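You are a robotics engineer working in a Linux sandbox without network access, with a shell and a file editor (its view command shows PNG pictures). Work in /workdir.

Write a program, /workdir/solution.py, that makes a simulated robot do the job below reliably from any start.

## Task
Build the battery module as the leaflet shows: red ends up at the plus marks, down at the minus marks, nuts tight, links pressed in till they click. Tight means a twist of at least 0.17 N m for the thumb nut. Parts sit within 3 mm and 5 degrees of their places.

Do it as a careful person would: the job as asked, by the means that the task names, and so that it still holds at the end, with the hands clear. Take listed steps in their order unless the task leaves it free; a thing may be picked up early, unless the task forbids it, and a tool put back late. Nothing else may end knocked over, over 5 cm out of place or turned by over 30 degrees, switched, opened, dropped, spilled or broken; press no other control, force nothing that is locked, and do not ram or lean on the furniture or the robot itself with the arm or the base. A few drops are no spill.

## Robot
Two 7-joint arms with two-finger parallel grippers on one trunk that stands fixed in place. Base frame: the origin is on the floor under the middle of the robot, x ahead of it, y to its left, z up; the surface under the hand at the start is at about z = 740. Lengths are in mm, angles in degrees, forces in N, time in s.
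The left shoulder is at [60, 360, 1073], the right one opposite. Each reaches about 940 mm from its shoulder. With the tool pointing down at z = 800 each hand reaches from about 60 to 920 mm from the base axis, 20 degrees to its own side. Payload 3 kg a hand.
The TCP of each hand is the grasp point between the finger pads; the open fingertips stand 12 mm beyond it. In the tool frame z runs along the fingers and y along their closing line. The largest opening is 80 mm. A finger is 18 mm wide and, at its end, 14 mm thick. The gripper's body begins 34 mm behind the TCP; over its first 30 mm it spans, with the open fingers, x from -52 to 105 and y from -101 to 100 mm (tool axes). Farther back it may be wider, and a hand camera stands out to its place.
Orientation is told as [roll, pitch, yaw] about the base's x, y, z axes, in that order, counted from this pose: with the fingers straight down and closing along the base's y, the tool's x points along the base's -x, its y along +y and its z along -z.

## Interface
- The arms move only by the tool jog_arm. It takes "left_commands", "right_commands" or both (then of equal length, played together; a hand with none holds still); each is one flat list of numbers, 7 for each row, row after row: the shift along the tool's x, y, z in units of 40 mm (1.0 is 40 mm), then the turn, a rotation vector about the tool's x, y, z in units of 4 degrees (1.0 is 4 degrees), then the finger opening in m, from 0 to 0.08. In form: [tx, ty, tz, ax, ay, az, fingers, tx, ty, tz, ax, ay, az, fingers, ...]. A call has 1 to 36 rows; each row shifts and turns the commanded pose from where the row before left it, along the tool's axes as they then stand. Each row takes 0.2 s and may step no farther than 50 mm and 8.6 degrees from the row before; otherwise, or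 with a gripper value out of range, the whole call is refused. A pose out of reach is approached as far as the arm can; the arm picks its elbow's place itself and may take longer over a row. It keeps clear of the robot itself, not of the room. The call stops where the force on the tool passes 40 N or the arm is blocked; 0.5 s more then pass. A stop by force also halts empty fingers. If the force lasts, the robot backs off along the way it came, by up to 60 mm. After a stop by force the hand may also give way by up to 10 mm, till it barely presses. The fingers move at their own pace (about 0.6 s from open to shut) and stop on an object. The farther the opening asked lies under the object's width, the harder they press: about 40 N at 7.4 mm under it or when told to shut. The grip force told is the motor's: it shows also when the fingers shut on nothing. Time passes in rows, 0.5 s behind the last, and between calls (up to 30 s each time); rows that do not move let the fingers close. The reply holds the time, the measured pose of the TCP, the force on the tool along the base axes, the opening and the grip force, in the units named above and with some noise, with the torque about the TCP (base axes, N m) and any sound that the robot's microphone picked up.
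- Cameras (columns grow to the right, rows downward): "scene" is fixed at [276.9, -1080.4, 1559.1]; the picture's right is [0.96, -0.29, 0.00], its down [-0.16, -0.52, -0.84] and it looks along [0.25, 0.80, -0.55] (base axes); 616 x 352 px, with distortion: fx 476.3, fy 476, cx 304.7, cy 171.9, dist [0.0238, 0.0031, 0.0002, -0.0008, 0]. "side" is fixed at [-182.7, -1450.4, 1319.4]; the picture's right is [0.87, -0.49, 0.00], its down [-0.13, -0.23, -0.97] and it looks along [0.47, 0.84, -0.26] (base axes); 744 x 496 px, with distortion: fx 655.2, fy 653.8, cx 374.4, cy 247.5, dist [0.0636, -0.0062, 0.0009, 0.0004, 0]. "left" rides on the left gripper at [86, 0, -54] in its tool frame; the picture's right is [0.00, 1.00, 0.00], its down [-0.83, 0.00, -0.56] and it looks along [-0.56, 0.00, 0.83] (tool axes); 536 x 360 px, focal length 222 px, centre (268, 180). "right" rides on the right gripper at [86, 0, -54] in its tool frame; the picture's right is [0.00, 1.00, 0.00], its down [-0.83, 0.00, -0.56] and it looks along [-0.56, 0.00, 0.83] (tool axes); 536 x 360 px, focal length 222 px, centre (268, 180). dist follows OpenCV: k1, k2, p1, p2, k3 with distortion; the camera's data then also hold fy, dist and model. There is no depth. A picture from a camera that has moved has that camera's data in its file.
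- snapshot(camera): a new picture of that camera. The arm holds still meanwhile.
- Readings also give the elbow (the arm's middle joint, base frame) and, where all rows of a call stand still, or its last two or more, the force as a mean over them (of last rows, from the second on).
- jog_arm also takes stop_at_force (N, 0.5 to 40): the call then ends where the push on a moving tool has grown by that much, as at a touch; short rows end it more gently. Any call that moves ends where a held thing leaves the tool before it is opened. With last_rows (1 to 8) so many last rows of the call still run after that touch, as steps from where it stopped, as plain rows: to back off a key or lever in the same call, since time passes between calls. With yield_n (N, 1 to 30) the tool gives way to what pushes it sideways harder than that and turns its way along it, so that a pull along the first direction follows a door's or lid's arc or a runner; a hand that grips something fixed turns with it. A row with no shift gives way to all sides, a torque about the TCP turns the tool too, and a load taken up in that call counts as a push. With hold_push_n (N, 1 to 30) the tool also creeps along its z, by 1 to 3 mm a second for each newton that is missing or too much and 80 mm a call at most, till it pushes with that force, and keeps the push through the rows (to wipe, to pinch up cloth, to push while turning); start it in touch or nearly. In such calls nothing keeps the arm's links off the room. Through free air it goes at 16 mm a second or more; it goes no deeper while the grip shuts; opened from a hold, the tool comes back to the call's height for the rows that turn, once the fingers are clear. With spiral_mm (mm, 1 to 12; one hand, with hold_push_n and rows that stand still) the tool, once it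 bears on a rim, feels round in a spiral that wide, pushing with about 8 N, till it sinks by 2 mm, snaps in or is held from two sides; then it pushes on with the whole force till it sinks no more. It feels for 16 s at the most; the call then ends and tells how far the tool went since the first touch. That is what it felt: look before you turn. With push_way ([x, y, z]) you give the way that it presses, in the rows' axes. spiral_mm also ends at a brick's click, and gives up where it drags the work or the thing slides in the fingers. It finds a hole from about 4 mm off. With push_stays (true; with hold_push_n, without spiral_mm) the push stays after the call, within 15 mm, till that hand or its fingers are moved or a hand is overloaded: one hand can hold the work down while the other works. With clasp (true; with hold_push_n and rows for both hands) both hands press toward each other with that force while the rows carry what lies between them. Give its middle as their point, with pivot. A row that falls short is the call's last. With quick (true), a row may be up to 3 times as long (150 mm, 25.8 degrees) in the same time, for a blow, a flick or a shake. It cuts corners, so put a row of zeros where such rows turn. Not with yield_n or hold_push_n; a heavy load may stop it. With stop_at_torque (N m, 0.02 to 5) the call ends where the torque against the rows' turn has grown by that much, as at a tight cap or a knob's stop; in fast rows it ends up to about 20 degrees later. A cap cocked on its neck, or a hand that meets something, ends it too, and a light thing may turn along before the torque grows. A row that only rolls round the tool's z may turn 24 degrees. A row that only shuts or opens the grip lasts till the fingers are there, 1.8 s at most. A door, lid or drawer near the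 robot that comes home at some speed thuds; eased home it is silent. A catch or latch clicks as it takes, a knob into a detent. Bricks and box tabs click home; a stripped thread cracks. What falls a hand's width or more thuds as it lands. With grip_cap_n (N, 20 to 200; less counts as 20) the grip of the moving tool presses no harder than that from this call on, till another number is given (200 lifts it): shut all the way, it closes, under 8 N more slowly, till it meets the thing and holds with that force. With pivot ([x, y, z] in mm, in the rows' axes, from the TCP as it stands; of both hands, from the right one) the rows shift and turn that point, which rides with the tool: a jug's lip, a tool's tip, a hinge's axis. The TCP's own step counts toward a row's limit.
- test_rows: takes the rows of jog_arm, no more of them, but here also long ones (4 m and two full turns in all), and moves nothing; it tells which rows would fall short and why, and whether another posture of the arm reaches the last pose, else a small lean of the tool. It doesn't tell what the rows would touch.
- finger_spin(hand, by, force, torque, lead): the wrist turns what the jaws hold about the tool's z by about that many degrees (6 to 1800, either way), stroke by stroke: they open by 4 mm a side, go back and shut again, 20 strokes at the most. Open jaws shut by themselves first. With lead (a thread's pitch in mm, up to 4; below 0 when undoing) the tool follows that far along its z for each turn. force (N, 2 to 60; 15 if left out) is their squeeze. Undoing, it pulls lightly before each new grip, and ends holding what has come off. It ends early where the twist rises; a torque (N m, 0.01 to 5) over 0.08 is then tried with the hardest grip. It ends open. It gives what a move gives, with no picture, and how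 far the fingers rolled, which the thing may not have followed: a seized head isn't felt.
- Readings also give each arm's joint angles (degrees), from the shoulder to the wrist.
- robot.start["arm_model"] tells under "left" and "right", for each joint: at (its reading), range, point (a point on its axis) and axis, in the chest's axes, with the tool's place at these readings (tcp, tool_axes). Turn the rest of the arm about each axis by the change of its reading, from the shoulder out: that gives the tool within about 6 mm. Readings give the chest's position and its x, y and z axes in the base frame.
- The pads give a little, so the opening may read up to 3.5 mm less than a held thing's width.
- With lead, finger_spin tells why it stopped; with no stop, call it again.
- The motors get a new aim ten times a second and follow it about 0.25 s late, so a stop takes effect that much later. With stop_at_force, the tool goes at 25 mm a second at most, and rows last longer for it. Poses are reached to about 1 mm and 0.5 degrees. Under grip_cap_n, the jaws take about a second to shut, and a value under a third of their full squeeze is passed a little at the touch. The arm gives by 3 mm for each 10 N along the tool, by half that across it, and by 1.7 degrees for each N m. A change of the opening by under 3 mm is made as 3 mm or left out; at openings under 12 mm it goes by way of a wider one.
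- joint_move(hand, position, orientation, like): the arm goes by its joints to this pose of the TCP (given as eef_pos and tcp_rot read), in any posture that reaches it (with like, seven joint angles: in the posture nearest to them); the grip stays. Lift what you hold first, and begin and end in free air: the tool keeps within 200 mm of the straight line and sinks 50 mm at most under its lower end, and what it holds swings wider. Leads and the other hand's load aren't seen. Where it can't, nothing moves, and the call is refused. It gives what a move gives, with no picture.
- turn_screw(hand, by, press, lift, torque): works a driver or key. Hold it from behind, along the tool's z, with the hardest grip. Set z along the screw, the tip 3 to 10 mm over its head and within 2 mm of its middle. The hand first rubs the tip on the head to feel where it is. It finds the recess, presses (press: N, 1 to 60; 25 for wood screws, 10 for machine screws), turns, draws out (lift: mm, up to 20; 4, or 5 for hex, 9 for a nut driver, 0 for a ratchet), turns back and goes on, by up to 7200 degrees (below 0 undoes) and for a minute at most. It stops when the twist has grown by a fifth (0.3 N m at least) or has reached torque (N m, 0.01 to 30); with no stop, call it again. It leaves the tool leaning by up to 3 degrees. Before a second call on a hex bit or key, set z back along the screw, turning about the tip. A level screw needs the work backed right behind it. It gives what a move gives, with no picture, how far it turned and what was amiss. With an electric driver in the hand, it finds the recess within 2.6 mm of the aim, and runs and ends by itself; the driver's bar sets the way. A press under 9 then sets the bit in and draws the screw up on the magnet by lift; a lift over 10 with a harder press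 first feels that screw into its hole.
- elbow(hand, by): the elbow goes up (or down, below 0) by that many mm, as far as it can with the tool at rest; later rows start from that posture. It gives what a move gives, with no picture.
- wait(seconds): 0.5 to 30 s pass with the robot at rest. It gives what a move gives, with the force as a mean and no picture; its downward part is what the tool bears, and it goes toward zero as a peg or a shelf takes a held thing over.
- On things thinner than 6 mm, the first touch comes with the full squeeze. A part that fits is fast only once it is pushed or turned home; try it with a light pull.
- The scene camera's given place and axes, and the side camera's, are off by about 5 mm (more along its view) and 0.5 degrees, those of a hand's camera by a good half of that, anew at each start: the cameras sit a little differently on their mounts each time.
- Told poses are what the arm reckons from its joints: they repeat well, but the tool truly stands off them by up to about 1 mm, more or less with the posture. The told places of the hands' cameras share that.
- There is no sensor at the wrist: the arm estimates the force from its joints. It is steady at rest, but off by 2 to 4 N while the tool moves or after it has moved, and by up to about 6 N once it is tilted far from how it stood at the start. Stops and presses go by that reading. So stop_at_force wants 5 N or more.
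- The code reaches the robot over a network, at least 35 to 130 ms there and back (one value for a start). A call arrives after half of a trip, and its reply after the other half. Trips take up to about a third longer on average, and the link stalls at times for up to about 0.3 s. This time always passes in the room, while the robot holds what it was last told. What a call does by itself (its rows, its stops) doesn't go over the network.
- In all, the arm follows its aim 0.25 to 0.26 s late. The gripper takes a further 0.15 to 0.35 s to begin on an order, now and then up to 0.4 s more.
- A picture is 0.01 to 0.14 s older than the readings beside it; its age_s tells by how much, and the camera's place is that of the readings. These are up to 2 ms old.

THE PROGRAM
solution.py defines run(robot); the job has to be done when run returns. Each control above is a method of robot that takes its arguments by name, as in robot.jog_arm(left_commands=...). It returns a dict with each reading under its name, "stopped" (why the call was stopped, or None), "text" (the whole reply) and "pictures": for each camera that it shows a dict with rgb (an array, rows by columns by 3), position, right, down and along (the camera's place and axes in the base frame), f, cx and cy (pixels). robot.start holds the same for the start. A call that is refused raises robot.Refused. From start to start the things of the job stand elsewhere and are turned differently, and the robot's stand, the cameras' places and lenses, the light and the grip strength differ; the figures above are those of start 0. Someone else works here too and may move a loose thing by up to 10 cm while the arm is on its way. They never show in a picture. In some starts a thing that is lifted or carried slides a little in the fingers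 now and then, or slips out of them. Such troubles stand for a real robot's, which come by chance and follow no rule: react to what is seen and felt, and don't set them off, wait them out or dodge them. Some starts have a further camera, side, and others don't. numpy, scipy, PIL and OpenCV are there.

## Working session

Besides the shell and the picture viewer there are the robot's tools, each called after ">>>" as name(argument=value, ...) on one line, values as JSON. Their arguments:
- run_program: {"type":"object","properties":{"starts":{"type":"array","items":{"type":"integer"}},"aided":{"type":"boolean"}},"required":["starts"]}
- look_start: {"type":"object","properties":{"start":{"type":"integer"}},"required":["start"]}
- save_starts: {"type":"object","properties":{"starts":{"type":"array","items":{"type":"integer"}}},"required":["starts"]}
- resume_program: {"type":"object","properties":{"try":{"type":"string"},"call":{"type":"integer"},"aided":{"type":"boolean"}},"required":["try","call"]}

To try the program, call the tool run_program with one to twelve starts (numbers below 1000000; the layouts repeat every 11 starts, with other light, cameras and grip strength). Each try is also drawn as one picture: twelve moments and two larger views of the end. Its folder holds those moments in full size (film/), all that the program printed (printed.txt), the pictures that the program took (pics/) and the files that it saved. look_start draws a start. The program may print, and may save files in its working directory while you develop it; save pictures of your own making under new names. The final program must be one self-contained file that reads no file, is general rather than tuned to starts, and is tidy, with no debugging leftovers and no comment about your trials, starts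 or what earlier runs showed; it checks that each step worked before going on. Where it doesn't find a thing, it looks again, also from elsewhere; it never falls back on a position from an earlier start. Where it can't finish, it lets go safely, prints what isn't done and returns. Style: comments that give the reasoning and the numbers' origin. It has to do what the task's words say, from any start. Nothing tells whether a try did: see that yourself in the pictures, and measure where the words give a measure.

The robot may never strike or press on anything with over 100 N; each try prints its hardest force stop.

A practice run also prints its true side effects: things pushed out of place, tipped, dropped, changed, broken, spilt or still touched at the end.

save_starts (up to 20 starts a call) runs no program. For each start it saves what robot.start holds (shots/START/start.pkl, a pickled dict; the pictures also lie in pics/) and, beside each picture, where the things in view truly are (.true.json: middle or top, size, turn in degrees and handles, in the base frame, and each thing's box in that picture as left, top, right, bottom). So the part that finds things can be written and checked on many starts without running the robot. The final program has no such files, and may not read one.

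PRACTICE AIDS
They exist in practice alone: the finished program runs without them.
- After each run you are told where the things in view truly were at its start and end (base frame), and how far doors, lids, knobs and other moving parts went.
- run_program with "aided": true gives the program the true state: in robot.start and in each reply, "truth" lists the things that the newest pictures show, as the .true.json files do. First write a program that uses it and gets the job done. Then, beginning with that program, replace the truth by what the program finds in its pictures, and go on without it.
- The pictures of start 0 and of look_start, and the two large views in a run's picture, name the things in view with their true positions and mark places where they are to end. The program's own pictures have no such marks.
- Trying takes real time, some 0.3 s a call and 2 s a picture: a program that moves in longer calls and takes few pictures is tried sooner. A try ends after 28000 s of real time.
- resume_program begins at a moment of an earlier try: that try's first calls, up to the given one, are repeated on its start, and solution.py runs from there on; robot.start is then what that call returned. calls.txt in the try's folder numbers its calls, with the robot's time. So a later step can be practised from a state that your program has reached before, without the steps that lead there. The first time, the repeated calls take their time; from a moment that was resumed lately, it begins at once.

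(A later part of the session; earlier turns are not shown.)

```bash
cd /workdir; sed -n 1,330p src/f_job.py
```

```text
# ---------------------------------------------------------------- the job

# Where each hand camera looks from (x, y to its own side, z, yaw, pitch), well above the
# cells and short of the leaflet. The second set looks behind what hid a part from the first.
LOOKOUTS = [[(540, 330, 1000, 0, 10), (760, 330, 980, 0, 10), (660, 90, 980, 0, 10)],
            [(420, 150, 980, 0, 0), (640, 150, 930, -70, 0), (700, 260, 930, 60, 0), (620, 470, 980, 0, 10)]]
# How far the tool may lean while it seats a part. A nut is spun about the tool's axis.
SEATING_LEAN = {CELL: 31, FRAME: 22, NUT: 2, LINK: 22}
TWIST = 0.26  # N m asked of the wrist: half as much again as the 0.17 that counts as tight


class Goal:
    """A part's seat in the holder. Coming down, it first meets something `entry` mm higher."""

    def __init__(self, name, shape, frame, entry):
        self.name, self.shape, self.pose, self.entry = name, shape, frame, entry

    def height(self, frame):
        return frame[2, 3] - self.pose[2, 3]

    def seats(self):
        """The poses in which a part may have come to rest on its way in."""
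        return raised(self.pose, np.arange(0, self.entry - 2, 3.5))

    def guides(self, frame):
        """Whether a part with this pose has entered its seat, if not all the way."""
        level = raised(frame, -self.height(frame))
        return apart(self.shape, level, self.pose) < 5 and -4 < self.height(frame) < self.entry - 3


class Job:
    def __init__(self, robot):
        self.robot = robot
        self.arms = [Arm(robot, side) for side in ("left", "right")]
        self.holder, self.goals = None, []
        self.scenery, self.built, self.loose = [], [], []  # leaflet and racks; parts in place; the others

    def things(self, but=None):
        return [t for t in [self.holder] + self.scenery + self.built + self.loose if t and t is not but]

    def cloud(self, but=None):
        return np.vstack([np.zeros((0, 3))] + [thing.cloud() for thing in self.things(but)])

    def park(self, but=None):
        for arm in self.arms:
            if arm is not but and size(arm.miss(arm.home)) > 20:
                arm.go(*route(arm, arm.home, arm.width, self.cloud()))
                arm.unwind()

    def travel(self, arm, end, opening=None):
        """Bring a hand to a pose through free air; the other one leaves the work first."""
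        self.park(but=arm)
        way = route(arm, end, max(arm.width, opening or 0), self.cloud())
        if len(way) > 1 and opening is not None:  # the fingers open only once they are up
            arm.reach(way.pop(0))
        arm.reach(*way, opening=opening, rest=1)

    # ---- looking

    def pictures(self, lookouts):
        views = []
        for arm in sorted(self.arms, key=lambda a: a.aim[2, 3]):
            for x, y, z, yaw, pitch in lookouts:
                self.travel(arm, pose([x, y * arm.sign, z], tool_axes(yaw * arm.sign, pitch)), 80)
                views.append(arm.look())
        return views

    def learn_holder(self):
        """Find the holder and the leaflet, and calibrate both hands. Returns the pictures."""
        views = [View(self.robot.start["pictures"][arm.side], arm) for arm in self.arms]
        for lookouts in LOOKOUTS:
            views += self.pictures(lookouts)
            for arm in self.arms:
                arm.mount = mount_from_pads([view for view in views if view.arm is arm][:2])
            for view in views:
                view.cover([])
            found = find(holder_shape(), views) + find(LEAFLET, views)
            if len(found) == 2 and plus_marks(views, found[0]).sum() == 3:
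                break
        else:
            raise Trouble("the holder with its marks and the leaflet are not found")
        holder = self.holder = found[0]
        holder.pose[:3, :3] = squared(holder.pose[:3, :3])
        self.scenery = found[1:]
        plus = plus_marks(views, holder)
        holder.shape = holder_shape(np.where(plus, "red", "white"))
        seen = []
        for arm in self.arms[::-1]:
            close = []
            for yaw in (0, 75, -75):
                place = [*holder.place[:2] + [-25, 45 * arm.sign], TABLE + 145]
                self.travel(arm, pose(place, tool_axes(yaw * arm.sign)), 80)
                close.append(arm.look())
            own = [view for view in views if view.arm is arm]
            for view in own:
                view.cover([])
            seen.append((arm, close, calibrate(arm, own + close, holder)))
        middle = np.mean([frame for _, _, frame in seen], 0)
        holder.pose = pose([*middle[:2, 3], TABLE], Rotation.from_matrix(middle[:3, :3]).as_matrix())
        for arm, close, frame in seen:
            arm.correct(holder.place - frame[:3, 3], close)
            log('calib', arm.side, arm.mount, arm.bias, arm.lead, holder.place)  #DEV
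        self.list_goals(plus)
        return views + [close[0] for _, close, _ in seen]

    def list_goals(self, plus):
        """The leaflet's steps, in order. Heights are of each part's middle over the table."""
        def goal(name, shape, x, z, entry, axes=UPRIGHT):
            return Goal(name, shape, self.holder.pose @ pose([x, 0, z], axes), entry)

        self.goals = [goal(f"cell {6 - k}", CELL, SLOTS[k], 49, 17, UPRIGHT if plus[k] else INVERTED)
                      for k in sorted(range(6), key=lambda k: (not plus[k], -k))]
        self.goals.append(goal("top frame", FRAME, 0, 83.2, 32))
        self.goals += [goal(f"{side} thumb nut", NUT, x, 98.8, 17) for side, x in zip(("right", "left"), STUDS)]
        self.goals += [goal(f"link {k}-{k + 1}", LINK, x, 96.2, 6) for k, x in ((1, 52), (3, 0), (5, -52))]

    def search(self, views):
        """Find all that is not built in yet; returns whether every part is accounted for."""
        self.scenery = [thing for thing in self.scenery if thing.shape is LEAFLET]
        self.loose = []
        for view in views:
            view.cover(self.things())
        for shape in (FRAME, RACK, CELL, LINK, NUT):
            if shape is RACK:
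                self.scenery += find(RACK, views, 2)
            else:
                left = [goal for goal in self.goals if goal.shape is shape]
                self.loose += find(shape, views, len(left), left[0].seats() if self.goals[0] in left else ())
        LOGSURVEY(self, views)  #DEV
        return len(self.loose + self.built) == sum(PARTS.values())

    def survey(self, views=()):
        views = list(views)
        for lookouts in LOOKOUTS[bool(views):]:
            if views and self.search(views):
                return
            views += self.pictures(lookouts)
        self.search(views)

    def look_closely(self, arm, part):
        """Renew a part's pose from a picture; someone may have moved it meanwhile."""
        view = arm.look(self.things(part))
        quality, frame = renewed(part.shape, view, part.pose)
        LOGLOOK('close', view, part, quality, frame)  #DEV
        if quality < 0.55:
            found = find(part.shape, [view])
            if not found:
                raise Trouble(f"the {part.shape.name} is not where it was")
            frame = found[0].pose
            LOGLOOK('refound', view, part, quality, frame)  #DEV
        part.pose = frame

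    def look_at_load(self, arm):
        """Renew the grasp from a picture. The pads leave the part free to slide in their
        plane and to turn about their closing line, but no more."""
        view, part = arm.look(self.things()), arm.part
        expected = view.tool @ np.linalg.inv(arm.grasp)
        share, frame = refine(part.shape, [view], expected, [2, 0.2, 2, 0.3, 3, 0.3], (10, 6, 3, 2, 2), view.tool)
        LOGLOAD(view, part, share, expected, frame)  #DEV
        if share > 0.4 and np.abs(carry(frame - expected, part.shape.corners)).max() > 2.5:
            arm.grasp = np.linalg.inv(frame) @ view.tool

    # ---- planning

    def spots(self, part, goal, axes, height):
        """Targets on free table before the holder. Near is good, and so is a place from
        which an arm can go on to the goal."""
        grid = np.array([[x, y, TABLE + height] for x in range(380, 700, 40) for y in range(-400, 401, 40)], float)
        free = cKDTree(self.cloud(part)[:, :2]).query(grid[:, :2])[0] - part.shape.lever
        onward = np.min([arm.strain(pose(grid, DOWN)) + arm.strain(pose(goal.pose[:3, 3], DOWN)).clip(max=30)
                         for arm in self.arms], 0)
        costs = (onward + 0.2 * np.maximum(60 - free, 0)
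                 + 0.01 * sum(np.linalg.norm(grid - place, axis=1) for place in (part.place, goal.pose[:3, 3])))
        best = np.argsort(np.where(free > 15, costs, 1000 - free))[:24]
        yaws = turn(np.arange(0, 360, 30)[:, None] * EZ) @ squared(axes)
        return Targets(pose(grid[best, None], yaws).reshape(-1, 4, 4), np.repeat(costs[best], len(yaws)))

    def stages(self, part, frame):
        """Where a part with this pose may be brought, the most helpful first, each after its
        rank: the seat, then the table, by how far the part would still have to be turned over."""
        shape = part.shape
        goal = next(goal for goal in self.goals if goal.shape is shape)
        up = goal.pose[:3, 2]
        if goal is self.goals[0] and angle(frame[:3, 2], up) < 8:
            seats = twins(shape, goal.pose)
            yield -1, Targets(seats, np.zeros(len(seats)), SEATING_LEAN[shape])
        if shape in (NUT, LINK) and goal.guides(frame):
            return  # it may be fast already, so it must not be pulled
        rests = {round(angle(axes[:, 2], up) / 90): (axes, height) for axes, height, _ in shape.rests}
        for rank, (axes, height) in sorted(rests.items(), key=first):
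            for spin in (0, 180) if rank == 1 else (0,):
                yield rank, self.spots(part, goal, axes @ turn(spin * EZ), height)

    def plan(self, part, arms):
        """The next move for a part, if there is one. A stop on the table must open the way to
        a better stage; failing that, any stop will do, and failing that, a drag."""
        cloud = self.cloud(part)

        def in_reach(move):
            self.park(but=move.arm)
            return move.arm.reaches(move.way())

        def leads_on(move, rank=np.inf):
            better = list(itertools.takewhile(lambda stage: stage[0] < rank, self.stages(part, move.target)))
            there = Thing(part.shape, move.target)
            return not better or any(best_move(self.arms, there, targets, cloud, bool) for _, targets in better)

        fallback = None
        for rank, targets in self.stages(part, part.pose):
            for _ in range(8):
                move = best_move(arms, part, targets, cloud, in_reach)
                if not move:
                    break
                move.seats = rank < 0
                if move.seats or leads_on(move, rank):
                    return move
                fallback = fallback or move
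                targets.costs[[apart(LINK, move.target, other) < 45 and angle(move.target[:3, 0], other[:3, 0]) < 40
                               for other in targets.poses]] = np.inf
        if fallback or part.shape is CELL or part.cloud()[:, 2].max() > TABLE + 30:
            return fallback
        return next((move for move in drags(arms, part, cloud) if leads_on(move) and in_reach(move)), None)

    def choose(self, goal):
        """The part to move next, with its move. First come those that have strayed onto the
        holder, and, while the module is low, those that it would wall in against the leaflet.
        Then of the goal's kind the one that needs the least turning over and is nearest."""
        def local(points):
            return carry(np.linalg.inv(self.holder.pose), points)[..., :2]

        def behind(part):
            along, across = local(part.place[None])[0]
            return across < -40 and abs(along) < 200

        def effort(part):
            turns = round(angle(part.pose[:3, 2], goal.pose[:3, 2]) / 90)
            return turns, not behind(part), np.linalg.norm(part.place - goal.pose[:3, 3])

        strayed = [part for part in self.loose if np.all(abs(local(part.cloud())) < [111, 18], 1).any()]
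        walled = [part for part in self.loose if goal.shape is CELL and part.shape is not CELL and behind(part)]
        suited = sorted((part for part in self.loose if part.shape is goal.shape), key=effort)
        for part in strayed + walled + suited:
            move = self.plan(part, self.arms)
            if move:
                return part, move
        raise Trouble(f"no {goal.shape.name} " + ("can be taken" if suited else "is found"))

    # ---- moving parts

    def approach(self, part, move):
        """Look at the part from just above the grasp, and plan the move again."""
        for _ in range(4):
            seen_from = move
            self.travel(move.arm, raised(move.pick, 45), move.opening)
            self.look_closely(move.arm, part)
            move = self.plan(part, [move.arm]) or self.plan(part, self.arms)
            if not move:
                break
            LOGMOVE(move, part, move.seats)  #DEV
            change = np.linalg.inv(seen_from.pick) @ move.pick
            if move.arm is seen_from.arm and np.linalg.norm(change[:3, 3]) < 12 and np.linalg.norm(rotvec(change[:3, :3])) < 20:
                return move
        raise Trouble(f"no sure grasp is found for the {part.shape.name}")

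    def drag(self, part, move):
        """The pads grip better than the table does, so a part that they press on follows them."""
        arm = move.arm
        arm.reach(raised(move.pick, 45), opening=move.opening)
        arm.reach(raised(move.pick, 8), stop_at_force=10)
        arm.go(raised(move.pick, -3), stop_at_force=6, step=2)
        arm.push(8, pose(move.target[:3, 3] - part.place) @ arm.aim, step=8)
        part.pose = move.target
        arm.reach(raised(arm.aim, 45))

    def take(self, part, move):
        arm = move.arm
        arm.reach(raised(move.pick, 45), opening=move.opening)
        arm.reach(raised(move.pick, 20), stop_at_force=10)
        arm.reach(move.pick, stop_at_force=10, step=5)
        arm.go(opening=0, rest=2)
        if abs(arm.width - move.width) > 4.5:
            arm.go(opening=max(move.opening, arm.width + RELEASE), rest=3)
            raise Trouble(f"the fingers missed the {part.shape.name}")
        # Closing has drawn the part to the middle between the pads, and square with them.
        grasp = move.grasp @ np.linalg.inv(move.pick) @ arm.tool
        closing = move.grasp[:3, 1]
        arm.part, arm.grasp = part, pose(grasp[:3, 3] - ((grasp - move.grasp)[:3, 3] @ closing) * closing,
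                                         turn(swing(grasp[:3, 1], closing)) @ grasp[:3, :3])
        self.loose.remove(part)

    def let_go(self, arm, frame):
        """Open the fingers a little and rise, leaving the part at this pose."""
        part, arm.part = arm.part, None
        part.pose = frame
        self.loose.append(part)
        arm.go(opening=arm.width + RELEASE, rest=3)
        arm.reach(raised(arm.aim, 20), step=10)
        arm.reach(raised(arm.aim, 25), rest=1)
        return part

    def set_down(self, arm, target):
        self.travel(arm, raised(target @ arm.grasp, 40))
        self.look_at_load(arm)
        tool = target @ arm.grasp
        arm.reach(raised(tool, 8))
        arm.go(raised(tool, -1), stop_at_force=6, step=2)
        self.let_go(arm, target)

    def fit_in(self, arm, goal, seat):
        """Lower the held part into its seat, feeling for the way in if it meets a rim."""
        arm.clicked = False
        if not goal.guides(arm.load):
            self.travel(arm, raised(seat @ arm.grasp, goal.entry + 14))
            self.look_at_load(arm)
            for height in (10, 6, 3):  # each step takes out half of what friction left over
                arm.reach(raised(seat @ arm.grasp, goal.entry + height), rest=1)
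        arm.go(raised(arm.aim, -goal.height(arm.load) - 3), stop_at_force=8, step=3)
        LOGFIT('fit_in', arm, goal, seat @ arm.grasp)  #DEV
        if goal.height(arm.load) > {NUT: 9, LINK: 3}.get(goal.shape, 2):
            arm.push(10, spiral_mm=4)
            LOGFIT('spiral', arm, goal, seat @ arm.grasp)  #DEV
        if goal.height(arm.load) > goal.entry - 3:
            raise Trouble("the way in is not found")

    def tighten(self, arm, goal):
        """Spin the nut down its thread (1 mm pitch, some 6 turns) and twist it tight."""
        part, arm.part = arm.part, None
        part.pose = goal.pose
        self.loose.append(part)
```

```bash
cd /workdir; sed -n 331,700p src/f_job.py; cat src/z_dev.py
```

```text
        for spins in range(7):
            stopped = arm.call("finger_spin", hand=arm.side, by=750, force=25, torque=TWIST, lead=1.0)
            arm.aim, arm.opening = arm.tool, arm.width
            log('  spun', arm.tool[:3, 3], arm.wrist_angles(arm.tool)[1])  #DEV
            # The tool sinks faster than the nut; it must not come to rub on the frame.
            place = [*goal.pose[:2, 3], max(arm.aim[2, 3], goal.pose[2, 3] + 8.5)]
            arm.reach(pose(place, tool_axes(arm.wrist_angles(arm.aim)[1])))
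            if (stopped or spins >= 2) and self.twist(arm):
                break
        else:
            raise Trouble("the nut does not get tight")
        arm.reach(raised(arm.aim, 40))
        return part

    def twist(self, arm):
        """Turn the nut with the hardest grip; returns whether it withstood the twist twice
        running. The wrist's estimate is off by up to 0.15 N m, so once is not proof."""
        start, held = pose(arm.aim[:3, 3], tool_axes(arm.middle_yaw(arm.aim) + 30)), 0
        for _ in range(5):
            arm.reach(start)
            arm.go(opening=0, rest=2)
            stopped = arm.go(start @ pose(axes=turn(45 * EZ)), twist=3, stop_at_torque=TWIST + 0.05)
            held = held + 1 if stopped and angle(arm.tool[:3, 0], start[:3, 0]) < 15 else 0
            log('  twist', bool(stopped), '%.1f' % angle(arm.tool[:3, 0], start[:3, 0]), arm.reply[arm.side + '_finger_force'])  #DEV
            arm.go(opening=36, rest=2)
            if held == 2:
                return True
        return False

    def press(self, arm, goal):
        """Push the link ever harder until it clicks. Push fits take 30 N at most, so one that
        stays silent at 34 N, though it is down, has clicked before."""
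        for force in (14, 21, 28, 34):
            if not arm.clicked:
                arm.push(force)
                log('  pushed', force, 'left %.2f' % goal.height(arm.load), arm.clicked)  #DEV
        arm.push(3)  # takes the aim back up, which the push has drawn far down
        if not arm.clicked and goal.height(arm.load) > 1.5:
            raise Trouble("the link does not click")
        self.let_go(arm, goal.pose)

    def check(self, arm, part, goal):
        """Make sure in a picture that the part has stayed in its seat, and is all the way down."""
        view = arm.look(self.things(part))
        quality, frame = max((judge(part.shape, [view], seat, SEATED) for seat in goal.seats()), key=first)
        LOGLOOK('check', view, Thing(part.shape, goal.pose), quality, frame)  #DEV
        if quality < 0.5 or size(frame[:3, 3] - goal.pose[:3, 3]) > 3.5:
            log('  CHECK FAILS')  #DEV
            if STRICT:  #DEV
             raise Trouble(f"the {part.shape.name} is not seen down in its seat")
        self.loose.remove(part)
        self.built.append(part)

    def fill(self, goal):
        for _ in range(12):
            MARK()  #DEV
            part, move = self.choose(goal)
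            move = self.approach(part, move)
            if not move.width:
                self.drag(part, move)
                continue
            self.take(part, move)
            arm = move.arm
            if not move.seats:
                self.set_down(arm, move.target)
                continue
            self.fit_in(arm, goal, move.target)
            MARK()  #DEV
            if goal.shape is NUT:
                self.tighten(arm, goal)
            elif goal.shape is LINK:
                self.press(arm, goal)
            else:
                self.let_go(arm, goal.pose)
            return self.check(arm, part, goal)
        raise Trouble("no part can be brought there")

    def withdraw(self):
        """Put down what a hand still holds, and take both hands out of the work."""
        for arm in self.arms:
            if arm.part:
                arm.reach(raised(arm.aim, 30))
                arm.part.pose = arm.load
                options = [targets.best(arm, arm.grasp, arm.width, self.cloud())[1]
                           for rank, targets in self.stages(arm.part, arm.load) if rank >= 0]
                options = [target for target in options if target is not None]
                if not options:
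                    raise Trouble(f"there is no room to put the {arm.part.shape.name} down")
                self.set_down(arm, options[0])
            elif arm.opening < arm.width - 2:  # shut on a part that stays where it is
                arm.go(opening=arm.width + RELEASE, rest=3)
        self.park()

    def work(self):
        """Go through the goals in order; after a trouble, look at everything anew."""
        troubles = 0
        while self.goals:
            try:
                if troubles:
                    self.withdraw()
                    self.survey()
                self.fill(self.goals[0])
                self.goals.pop(0)
                troubles = 0
            except Trouble as trouble:
                print(f"{self.goals[0].name}: {trouble}")
                log('TROUBLE', trouble)  #DEV
                troubles += 1
                if troubles > 5:
                    raise Trouble("six tries have failed")


def run(robot):
    job = Job(robot)
    try:
        job.survey(job.learn_holder())
        job.work()
        print("The battery module is built.")
    except Trouble as trouble:
        print(f"Giving up: {trouble}. Not done:", ", ".join(goal.name for goal in job.goals) or "everything")
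    for _ in range(2):
        try:
            return job.withdraw()
        except Trouble as trouble:
            print("The hands are not clear:", trouble)


# ======== DEV
import pickle, time, traceback
np.set_printoptions(precision=2, suppress=True, linewidth=200)
_LOG = open('log.txt', 'w'); _N = [0]; _JOB = [None]; _CLOCK = [0]
def log(*a): print('%6.1f' % _CLOCK[0], *a, file=_LOG, flush=True)
def DBG(*a): log('     cand', *a)
def _ypr(T):
    return '%s tilt %.1f yaw %.1f' % (T[:3, 3].round(1), angle(T[:3, 2], EZ), np.degrees(np.arctan2(T[1, 0], T[0, 0])))
def LOGGO(arm, miss, options):
    r = arm.reply; _CLOCK[0] = r['clock']
    heard = [l for l in r['text'].split('\n') if 'heard' in l]
    if np.linalg.norm(miss[:3]) > 2.5 and not r['stopped'] and not options: log('    MISS', short(r), r[arm.side + '_joint angles'])
    log('    go', arm.side[0], arm.tool[:3, 3].round(1), np.round(r[arm.side + '_tcp_rot']), 'miss', miss.round(1), 'w %.1f' % arm.width, 'F', np.round(r[arm.side + '_ft_force']), options or '', (r['stopped'] or '')[:70], heard or '')
def _draw(v, things, name, sc=2, cols=((0, 255, 0), (255, 0, 255))):
    im = cv2.resize(np.ascontiguousarray(v.rgb[:, :, ::-1]).astype(np.uint8), None, fx=sc, fy=sc, interpolation=cv2.INTER_CUBIC)
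    for t, col in things:
        eye = np.linalg.inv(t.pose) @ v.camera
        for p in t.shape.prisms:
            q = v.project(carry(t.pose, p.corners))
            if q[:, 2].min() < 10 or p.facing * (eye[2, 3] - p.z[0]) < 0: continue
            h = cv2.convexHull(((q[:, :2] + .5) * sc - .5).astype(np.float32))
            cv2.polylines(im, [np.round(h * 16).astype(np.int32)], True, cols[col], 1, cv2.LINE_AA, 4)
    _N[0] += 1
    cv2.imwrite('v%03d_%s.jpg' % (_N[0], name), cv2.rotate(im, cv2.ROTATE_180), [1, 90])
    return _N[0]
def _keep(n, view, **more):
    a = view.arm
    pickle.dump(dict(pic=view.picture, side=a.side, mount=a.mount, bias=a.bias, width=view.opening, table=a.table_colour,
                     things=[(t.shape.name, t.pose) for t in _JOB[0].things()], **more), open('d%03d.pkl' % n, 'wb'))
def LOGSURVEY(job, views):
    for t in job.things(): log('  found', t.shape.name, _ypr(t.pose))
    for v in views: _keep(_draw(v, [(t, 0) for t in job.things()], 'survey', 1), v, kind='survey')
def LOGLOOK(tag, view, part, quality, frame):
    n = _draw(view, [(part, 1), (Thing(part.shape, frame), 0)], tag)
    _keep(n, view, kind=tag, shape=part.shape.name, before=part.pose, after=frame)
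    log('  %s#%d' % (tag, n), part.shape.name, 'q %.2f' % quality, _ypr(frame), 'moved', (frame - part.pose)[:3, 3].round(1))
def LOGLOAD(view, part, share, expected, frame):
    n = _draw(view, [(Thing(part.shape, expected), 1), (Thing(part.shape, frame), 0)], 'load')
    _keep(n, view, kind='load', shape=part.shape.name, before=expected, after=frame)
    R = view.tool[:3, :3]
    log('  load#%d' % n, part.shape.name, 'share %.2f' % share, 'shift(tool)', (R.T @ (frame - expected)[:3, 3]).round(2), 'turn', (R.T @ rotvec(frame[:3, :3] @ expected[:3, :3].T)).round(2))
def LOGFIT(tag, arm, goal, tool): log(' ', tag, goal.name, 'left %.1f' % goal.height(arm.load), (arm.tool - tool)[:2, 3], short(arm.reply)[:200] if tag == 'spiral' else '')
def TIGHT(job, arm, goal): pass
def PRESS(job, arm, goal): pass
def LOGMOVE(move, part, seat):
    a = move.arm; place = move.target @ move.grasp
    f = lambda T: '%s lean %.0f yaw %.0f' % (T[:3, 3].round(1), angle(T[:3, 2], -EZ), a.wrist_angles(T)[1])
    log('  move', a.side, part.shape.name, 'pick', f(move.pick), 'open', move.opening, '->', 'SEAT' if seat else 'table', f(place))
_View_init = View.__init__
def _vi(self, picture, arm): self.picture = picture; _View_init(self, picture, arm)
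View.__init__ = _vi
_Job_init = Job.__init__
def _ji(self, robot): _JOB[0] = self; _Job_init(self, robot)
Job.__init__ = _ji
def _state(job):
    f = lambda L: [(t.shape.name, t.pose) for t in L]
    return dict(arms=[(a.mount, a.bias, a.lead, a.table_colour, a.aim, a.opening, a.grasp) for a in job.arms], holder=job.holder and job.holder.pose,
                scenery=f(job.scenery), built=f(job.built), loose=f(job.loose), held=[a.part and a.part.shape.name for a in job.arms], goals=len(job.goals))
def _restore(job, st):
    SH = {s.name: s for s in (CELL, FRAME, NUT, LINK, RACK, LEAFLET)}
    f = lambda L: [Thing(SH[n], p) for n, p in L]
    for a, v, h in zip(job.arms, st['arms'], st.get('held', [None, None])):
        a.mount, a.bias, a.lead, a.table_colour, a.aim, a.opening, a.grasp = v
        if h: a.part = Thing(SH[h], a.tool @ np.linalg.inv(a.grasp))
    plus = np.array([0, 1, 0, 1, 0, 1], bool)
    job.holder = Thing(holder_shape(np.where(plus, 'red', 'white')), st['holder'])
    job.scenery, job.built, job.loose = f(st['scenery']), f(st['built']), f(st['loose'])
    job.list_goals(plus); job.goals = job.goals[len(job.built):]
_STATES = {}; _CALLS = [0]
def MARK():
    _STATES[_CALLS[0]] = _state(_JOB[0]); pickle.dump(_STATES, open('states.pkl', 'wb')); log('MARK call', _CALLS[0])
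class _Proxy:
    def __init__(self, r): self._r = r; self.start = r.start; self.Refused = r.Refused
    def __getattr__(self, name):
        def call(**k):
            _CALLS[0] += 1
            if _CALLS[0] > LIMIT: raise SystemExit
            r = getattr(self._r, name)(**k)
            if name not in ('jog_arm', 'snapshot', 'test_rows') or 'hold_push_n' in k or 'fell short' in r['text'] or 'short by' in r['text'] and name == 'jog_arm':
                _CLOCK[0] = r.get('clock', _CLOCK[0]); log('    TEXT', name, short(r))
            return r
        return call
def short(r): return ' | '.join(l for l in r['text'].split('\n') if not l.startswith(('left_', 'right_', 'chest', 'clock')))
LIMIT = 1500
STRICT = False
RESUME = None
_run = run
def run(robot):
    t = time.time(); robot = _Proxy(robot)
    try:
        if RESUME:
            import base64
            _CALLS[0] = RESUME[0]
            job = Job(robot); _restore(job, pickle.loads(base64.b64decode(RESUME[1])))
            resumed(job)
        else: _run(robot)
    except SystemExit: log('EXIT')
    except Exception: log(traceback.format_exc()); print(traceback.format_exc()[-400:])
    MARK()
    log('wall %.0f cpu %.0f' % (time.time() - t, time.process_time()))
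def resumed(job): job.work()
```

```bash
cd /workdir; ls runs | tail -30; ls runs/017_start0 | head -20; grep -h "hardest press\|hardest force" -r runs/017_start*/*.txt | head -30; grep -H "CHECK FAILS\|TROUBLE" runs/017_start*/log.txt
```

```text
008_start2
008_start3
009_start10
009_start2
009_start4
009_start5
009_start6
009_start7
009_start8
009_start9
010_start0
010_start4
010_start9
011_start9
012_start9
013_start9
014_start9
015_start6
016_start9
017_start0
017_start1
017_start10
017_start2
017_start3
017_start4
017_start5
017_start6
017_start7
017_start8
017_start9
calls.txt
d001.pkl
d002.pkl
d003.pkl
d004.pkl
d005.pkl
d006.pkl
d007.pkl
d008.pkl
d009.pkl
d010.pkl
d011.pkl
d012.pkl
d013.pkl
d014.pkl
d015.pkl
d016.pkl
d017.pkl
d018.pkl
d019.pkl
 842.1     TEXT jog_arm left joints allow a turn about the tool's z of: [150.0, -220.0] | the left tool went since the first touch: [-1.9, 0.9, -3.5] | hardest press of base, trunk or arm so far: 43 N | stops so far: 1 | stopped in row 4 (left hand): it sank and bears again, or is held from two sides; the commanded pose is now the measured one
 842.1   spiral link 1-2 left 4.1 [-1.68  0.7 ] left joints allow a turn about the tool's z of: [150.0, -220.0] | the left tool went since the first touch: [-1.9, 0.9, -3.5] | hardest press of base, trunk or arm so far: 43 N | stops so far: 1 | sto
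 855.8     MISS left joints allow a turn about the tool's z of: [250.0, -180.0] | hardest press of base, trunk or arm so far: 43 N | stops so far: 1 [-7.6, -35.8, -3.8, 155.7, -2.5, 59.8, -9.4]
 857.4     MISS left joints allow a turn about the tool's z of: [250.0, -180.0] | hardest press of base, trunk or arm so far: 43 N | stops so far: 1 [-7.7, -35.5, -3.6, 155.3, -2.7, 60.3, -9.2]
 859.1     TEXT joint_move hardest press of base, trunk or arm so far: 43 N | stops so far: 1
 870.1     TEXT joint_move hardest press of base, trunk or arm so far: 43 N | stops so far: 1
 901.0     TEXT jog_arm left joints allow a turn about the tool's z of: [160.0, -210.0] | the left tool went since the first touch: [-1.6, 2.8, -4.8] | hardest press of base, trunk or arm so far: 43 N | stops so far: 1 | stopped in row 4 (left hand): it sank and bears again, or is held from two sides; the commanded pose is now the measured one
 901.0   spiral link 1-2 left 2.8 [-1.41  2.51] left joints allow a turn about the tool's z of: [160.0, -210.0] | the left tool went since the first touch: [-1.6, 2.8, -4.8] | hardest press of base, trunk or arm so far: 43 N | stops so far: 1 | sto
 902.5     TEXT jog_arm left joints allow a turn about the tool's z of: [160.0, -210.0] | hardest press of base, trunk or arm so far: 43 N | stops so far: 1
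 904.0     TEXT jog_arm left joints allow a turn about the tool's z of: [160.0, -210.0] | hardest press of base, trunk or arm so far: 43 N | stops so far: 1
 905.4     TEXT jog_arm left joints allow a turn about the tool's z of: [160.0, -210.0] | heard: snap | hardest press of base, trunk or arm so far: 43 N | stops so far: 1
 906.8     TEXT jog_arm left joints allow a turn about the tool's z of: [160.0, -210.0] | hardest press of base, trunk or arm so far: 43 N | stops so far: 1
 921.3     TEXT joint_move hardest press of base, trunk or arm so far: 43 N | stops so far: 1
 945.4     TEXT joint_move hardest press of base, trunk or arm so far: 43 N | stops so far: 1
 992.3     TEXT jog_arm left joints allow a turn about the tool's z of: [150.0, -200.0] | the left tool went since the first touch: [-1.5, -2.7, -4.6] | hardest press of base, trunk or arm so far: 43 N | stops so far: 1 | stopped in row 4 (left hand): it sank and bears again, or is held from two sides; the commanded pose is now the measured one
 992.3   spiral link 3-4 left 1.0 [-1.22 -2.93] left joints allow a turn about the tool's z of: [150.0, -200.0] | the left tool went since the first touch: [-1.5, -2.7, -4.6] | hardest press of base, trunk or arm so far: 43 N | stops so far: 1 | st
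 993.8     TEXT jog_arm left joints allow a turn about the tool's z of: [150.0, -200.0] | hardest press of base, trunk or arm so far: 43 N | stops so far: 1
 995.1     TEXT jog_arm left joints allow a turn about the tool's z of: [150.0, -200.0] | heard: snap | hardest press of base, trunk or arm so far: 43 N | stops so far: 1
 996.5     TEXT jog_arm left joints allow a turn about the tool's z of: [150.0, -200.0] | hardest press of base, trunk or arm so far: 43 N | stops so far: 1
1006.1     TEXT joint_move hardest press of base, trunk or arm so far: 43 N | stops so far: 1
1066.0     MISS right joints allow a turn about the tool's z of: [200.0, -160.0] | hardest press of base, trunk or arm so far: 43 N | stops so far: 1 [-10.0, 66.3, 51.1, 68.2, -39.5, 58.9, -53.3]
1067.6     MISS right joints allow a turn about the tool's z of: [200.0, -160.0] | hardest press of base, trunk or arm so far: 43 N | stops so far: 1 [-10.0, 66.4, 51.1, 68.2, -39.5, 58.9, -53.3]
1068.6     MISS right joints allow a turn about the tool's z of: [200.0, -160.0] | hardest press of base, trunk or arm so far: 43 N | stops so far: 1 [-10.0, 66.4, 51.1, 68.2, -39.5, 58.9, -53.3]
1070.2     MISS right joints allow a turn about the tool's z of: [200.0, -160.0] | hardest press of base, trunk or arm so far: 43 N | stops so far: 1 [-10.0, 66.4, 51.1, 68.2, -39.5, 58.9, -53.3]
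1083.7     MISS right joints allow a turn about the tool's z of: [180.0, -250.0] | hardest press of base, trunk or arm so far: 43 N | stops so far: 1 [-46.1, -40.9, 32.2, 154.6, 23.2, 63.6, -31.4]
1085.3     MISS right joints allow a turn about the tool's z of: [180.0, -250.0] | hardest press of base, trunk or arm so far: 43 N | stops so far: 1 [-46.2, -40.9, 32.4, 154.5, 23.1, 63.7, -31.2]
1086.6     TEXT joint_move hardest press of base, trunk or arm so far: 43 N | stops so far: 1
1097.6     TEXT joint_move hardest press of base, trunk or arm so far: 43 N | stops so far: 1
1111.2     TEXT joint_move hardest press of base, trunk or arm so far: 43 N | stops so far: 1
1135.3     TEXT jog_arm right joints allow a turn about the tool's z of: [200.0, -160.0] | the right tool went since the first touch: [0.5, 0.5, 0.1] | hardest press of base, trunk or arm so far: 43 N | stops so far: 1 | stopped in row 4 (right hand): it sank and bears again, or is held from two sides; the commanded pose is now the measured one
runs/017_start0/log.txt: 388.1 TROUBLE no top frame can be taken
runs/017_start0/log.txt: 964.0 TROUBLE the way in is not found
runs/017_start0/log.txt:1024.1 TROUBLE the way in is not found
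runs/017_start0/log.txt:1100.2 TROUBLE the way in is not found
runs/017_start0/log.txt:1167.3 TROUBLE the way in is not found
runs/017_start0/log.txt:1229.8 TROUBLE the way in is not found
runs/017_start0/log.txt:1287.0 TROUBLE the way in is not found
runs/017_start1/log.txt: 283.5 TROUBLE no top frame can be taken
runs/017_start1/log.txt: 834.9 TROUBLE the link slipped out of the fingers
runs/017_start1/log.txt: 927.0 TROUBLE the way in is not found
runs/017_start1/log.txt:1051.1 TROUBLE the way in is not found
runs/017_start10/log.txt: 259.5 TROUBLE no top frame can be taken
runs/017_start10/log.txt: 803.0 TROUBLE the link is not where it was
runs/017_start10/log.txt: 911.7 TROUBLE the left arm did not get through: stopped in row 1 (left hand): the arm was blocked; the commanded pose is now the measured one
runs/017_start10/log.txt: 915.5 TROUBLE the left arm did not get through: stopped in row 1 (left hand): the arm was blocked; the commanded pose is now the measured one
runs/017_start10/log.txt: 920.1 TROUBLE the left arm did not get through: stopped in row 1 (left hand): the arm was blocked (forearm on something outside); the commanded pose is now the measured one
runs/017_start10/log.txt: 924.0 TROUBLE the left arm did not get through: stopped in row 1 (left hand): the arm was blocked (forearm on something outside); the commanded pose is now the measured one
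runs/017_start10/log.txt: 927.8 TROUBLE the left arm did not get through: stopped in row 1 (left hand): the arm was blocked (forearm on something outside); the commanded pose is now the measured one
runs/017_start10/log.txt: 931.8 TROUBLE the left arm did not get through: stopped in row 1 (left hand): the arm was blocked (forearm on something outside); the commanded pose is now the measured one
runs/017_start2/log.txt: 281.8 TROUBLE no top frame can be taken
runs/017_start2/log.txt: 864.2 TROUBLE the way in is not found
runs/017_start2/log.txt:1077.0 TROUBLE the way in is not found
runs/017_start2/log.txt:1141.5 TROUBLE the way in is not found
runs/017_start2/log.txt:1202.1 TROUBLE jog_arm is refused: 34 is not a number from 1 to 30
runs/017_start2/log.txt:1278.0 TROUBLE the way in is not found
runs/017_start3/log.txt: 842.1 TROUBLE the way in is not found
runs/017_start3/log.txt:1070.2 TROUBLE the right arm did not get through: it fell short
runs/017_start4/log.txt: 759.0 TROUBLE the way in is not found
runs/017_start4/log.txt: 832.1 TROUBLE no link can be taken
runs/017_start4/log.txt: 893.6 TROUBLE no link is found
runs/017_start4/log.txt: 938.8 TROUBLE no link can be taken
runs/017_start4/log.txt:1005.0 TROUBLE no link is found
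runs/017_start4/log.txt:1093.6 TROUBLE no link is found
runs/017_start4/log.txt:1182.5 TROUBLE no link is found
runs/017_start5/log.txt: 113.5 TROUBLE no sure grasp is found for the link
runs/017_start5/log.txt: 934.4 TROUBLE no link can be taken
runs/017_start5/log.txt: 956.2 TROUBLE no link can be taken
runs/017_start5/log.txt: 976.5 TROUBLE no link can be taken
runs/017_start5/log.txt: 997.6 TROUBLE no link can be taken
runs/017_start5/log.txt:1020.3 TROUBLE no link can be taken
runs/017_start5/log.txt:1041.3 TROUBLE no link can be taken
runs/017_start6/log.txt: 810.2 TROUBLE no sure grasp is found for the link
runs/017_start6/log.txt: 850.1 TROUBLE no sure grasp is found for the link
runs/017_start6/log.txt: 990.2 TROUBLE the way in is not found
runs/017_start6/log.txt:1066.0 TROUBLE the link slipped out of the fingers
runs/017_start7/log.txt: 422.8 TROUBLE no top frame can be taken
runs/017_start7/log.txt: 473.5 TROUBLE no top frame can be taken
runs/017_start7/log.txt: 524.3 TROUBLE no top frame can be taken
runs/017_start7/log.txt: 574.0 TROUBLE no top frame can be taken
runs/017_start7/log.txt:1088.1 TROUBLE the right arm did not get through: it fell short
runs/017_start7/log.txt:1092.5 TROUBLE the right arm did not get through: it fell short
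runs/017_start7/log.txt:1096.7 TROUBLE the right arm did not get through: it fell short
runs/017_start7/log.txt:1225.1 TROUBLE the way in is not found
runs/017_start7/log.txt:1294.3 TROUBLE the way in is not found
runs/017_start7/log.txt:1418.0 TROUBLE the way in is not found
runs/017_start7/log.txt:1481.4 TROUBLE the way in is not found
runs/017_start8/log.txt: 912.4 TROUBLE the right arm did not get through: stopped in row 1 (right hand): the arm was blocked (forearm on something outside); the commanded pose is now the measured one
runs/017_start8/log.txt: 916.3 TROUBLE the right arm did not get through: stopped in row 1 (right hand): the arm was blocked (forearm on something outside); the commanded pose is now the measured one
runs/017_start8/log.txt: 920.1 TROUBLE the right arm did not get through: stopped in row 1 (right hand): the arm was blocked (forearm on something outside); the commanded pose is now the measured one
runs/017_start8/log.txt: 923.9 TROUBLE the right arm did not get through: stopped in row 1 (right hand): the force on the tool passed its limit at 40 N (the readings are from after the stop); the commanded pose is now the measured one
runs/017_start8/log.txt: 927.7 TROUBLE the right arm did not get through: stopped in row 1 (right hand): the arm was blocked (forearm on something outside); the commanded pose is now the measured one
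runs/017_start8/log.txt: 932.2 TROUBLE the right arm did not get through: stopped in row 1 (right hand): the arm was blocked (forearm on something outside); the commanded pose is now the measured one
runs/017_start9/log.txt:  93.0 TROUBLE no sure grasp is found for the link
runs/017_start9/log.txt: 223.9 TROUBLE the right arm did not get through: it fell short
runs/017_start9/log.txt: 233.2 TROUBLE the right arm did not get through: it fell short
runs/017_start9/log.txt: 237.5 TROUBLE the right arm did not get through: stopped in row 1 (right hand): the force on the tool passed its limit at 40 N (the readings are from after the stop); the commanded pose is now the measured one
runs/017_start9/log.txt: 238.2 TROUBLE there is no room to put the link down
runs/017_start9/log.txt: 239.9 TROUBLE there is no room to put the link down
```

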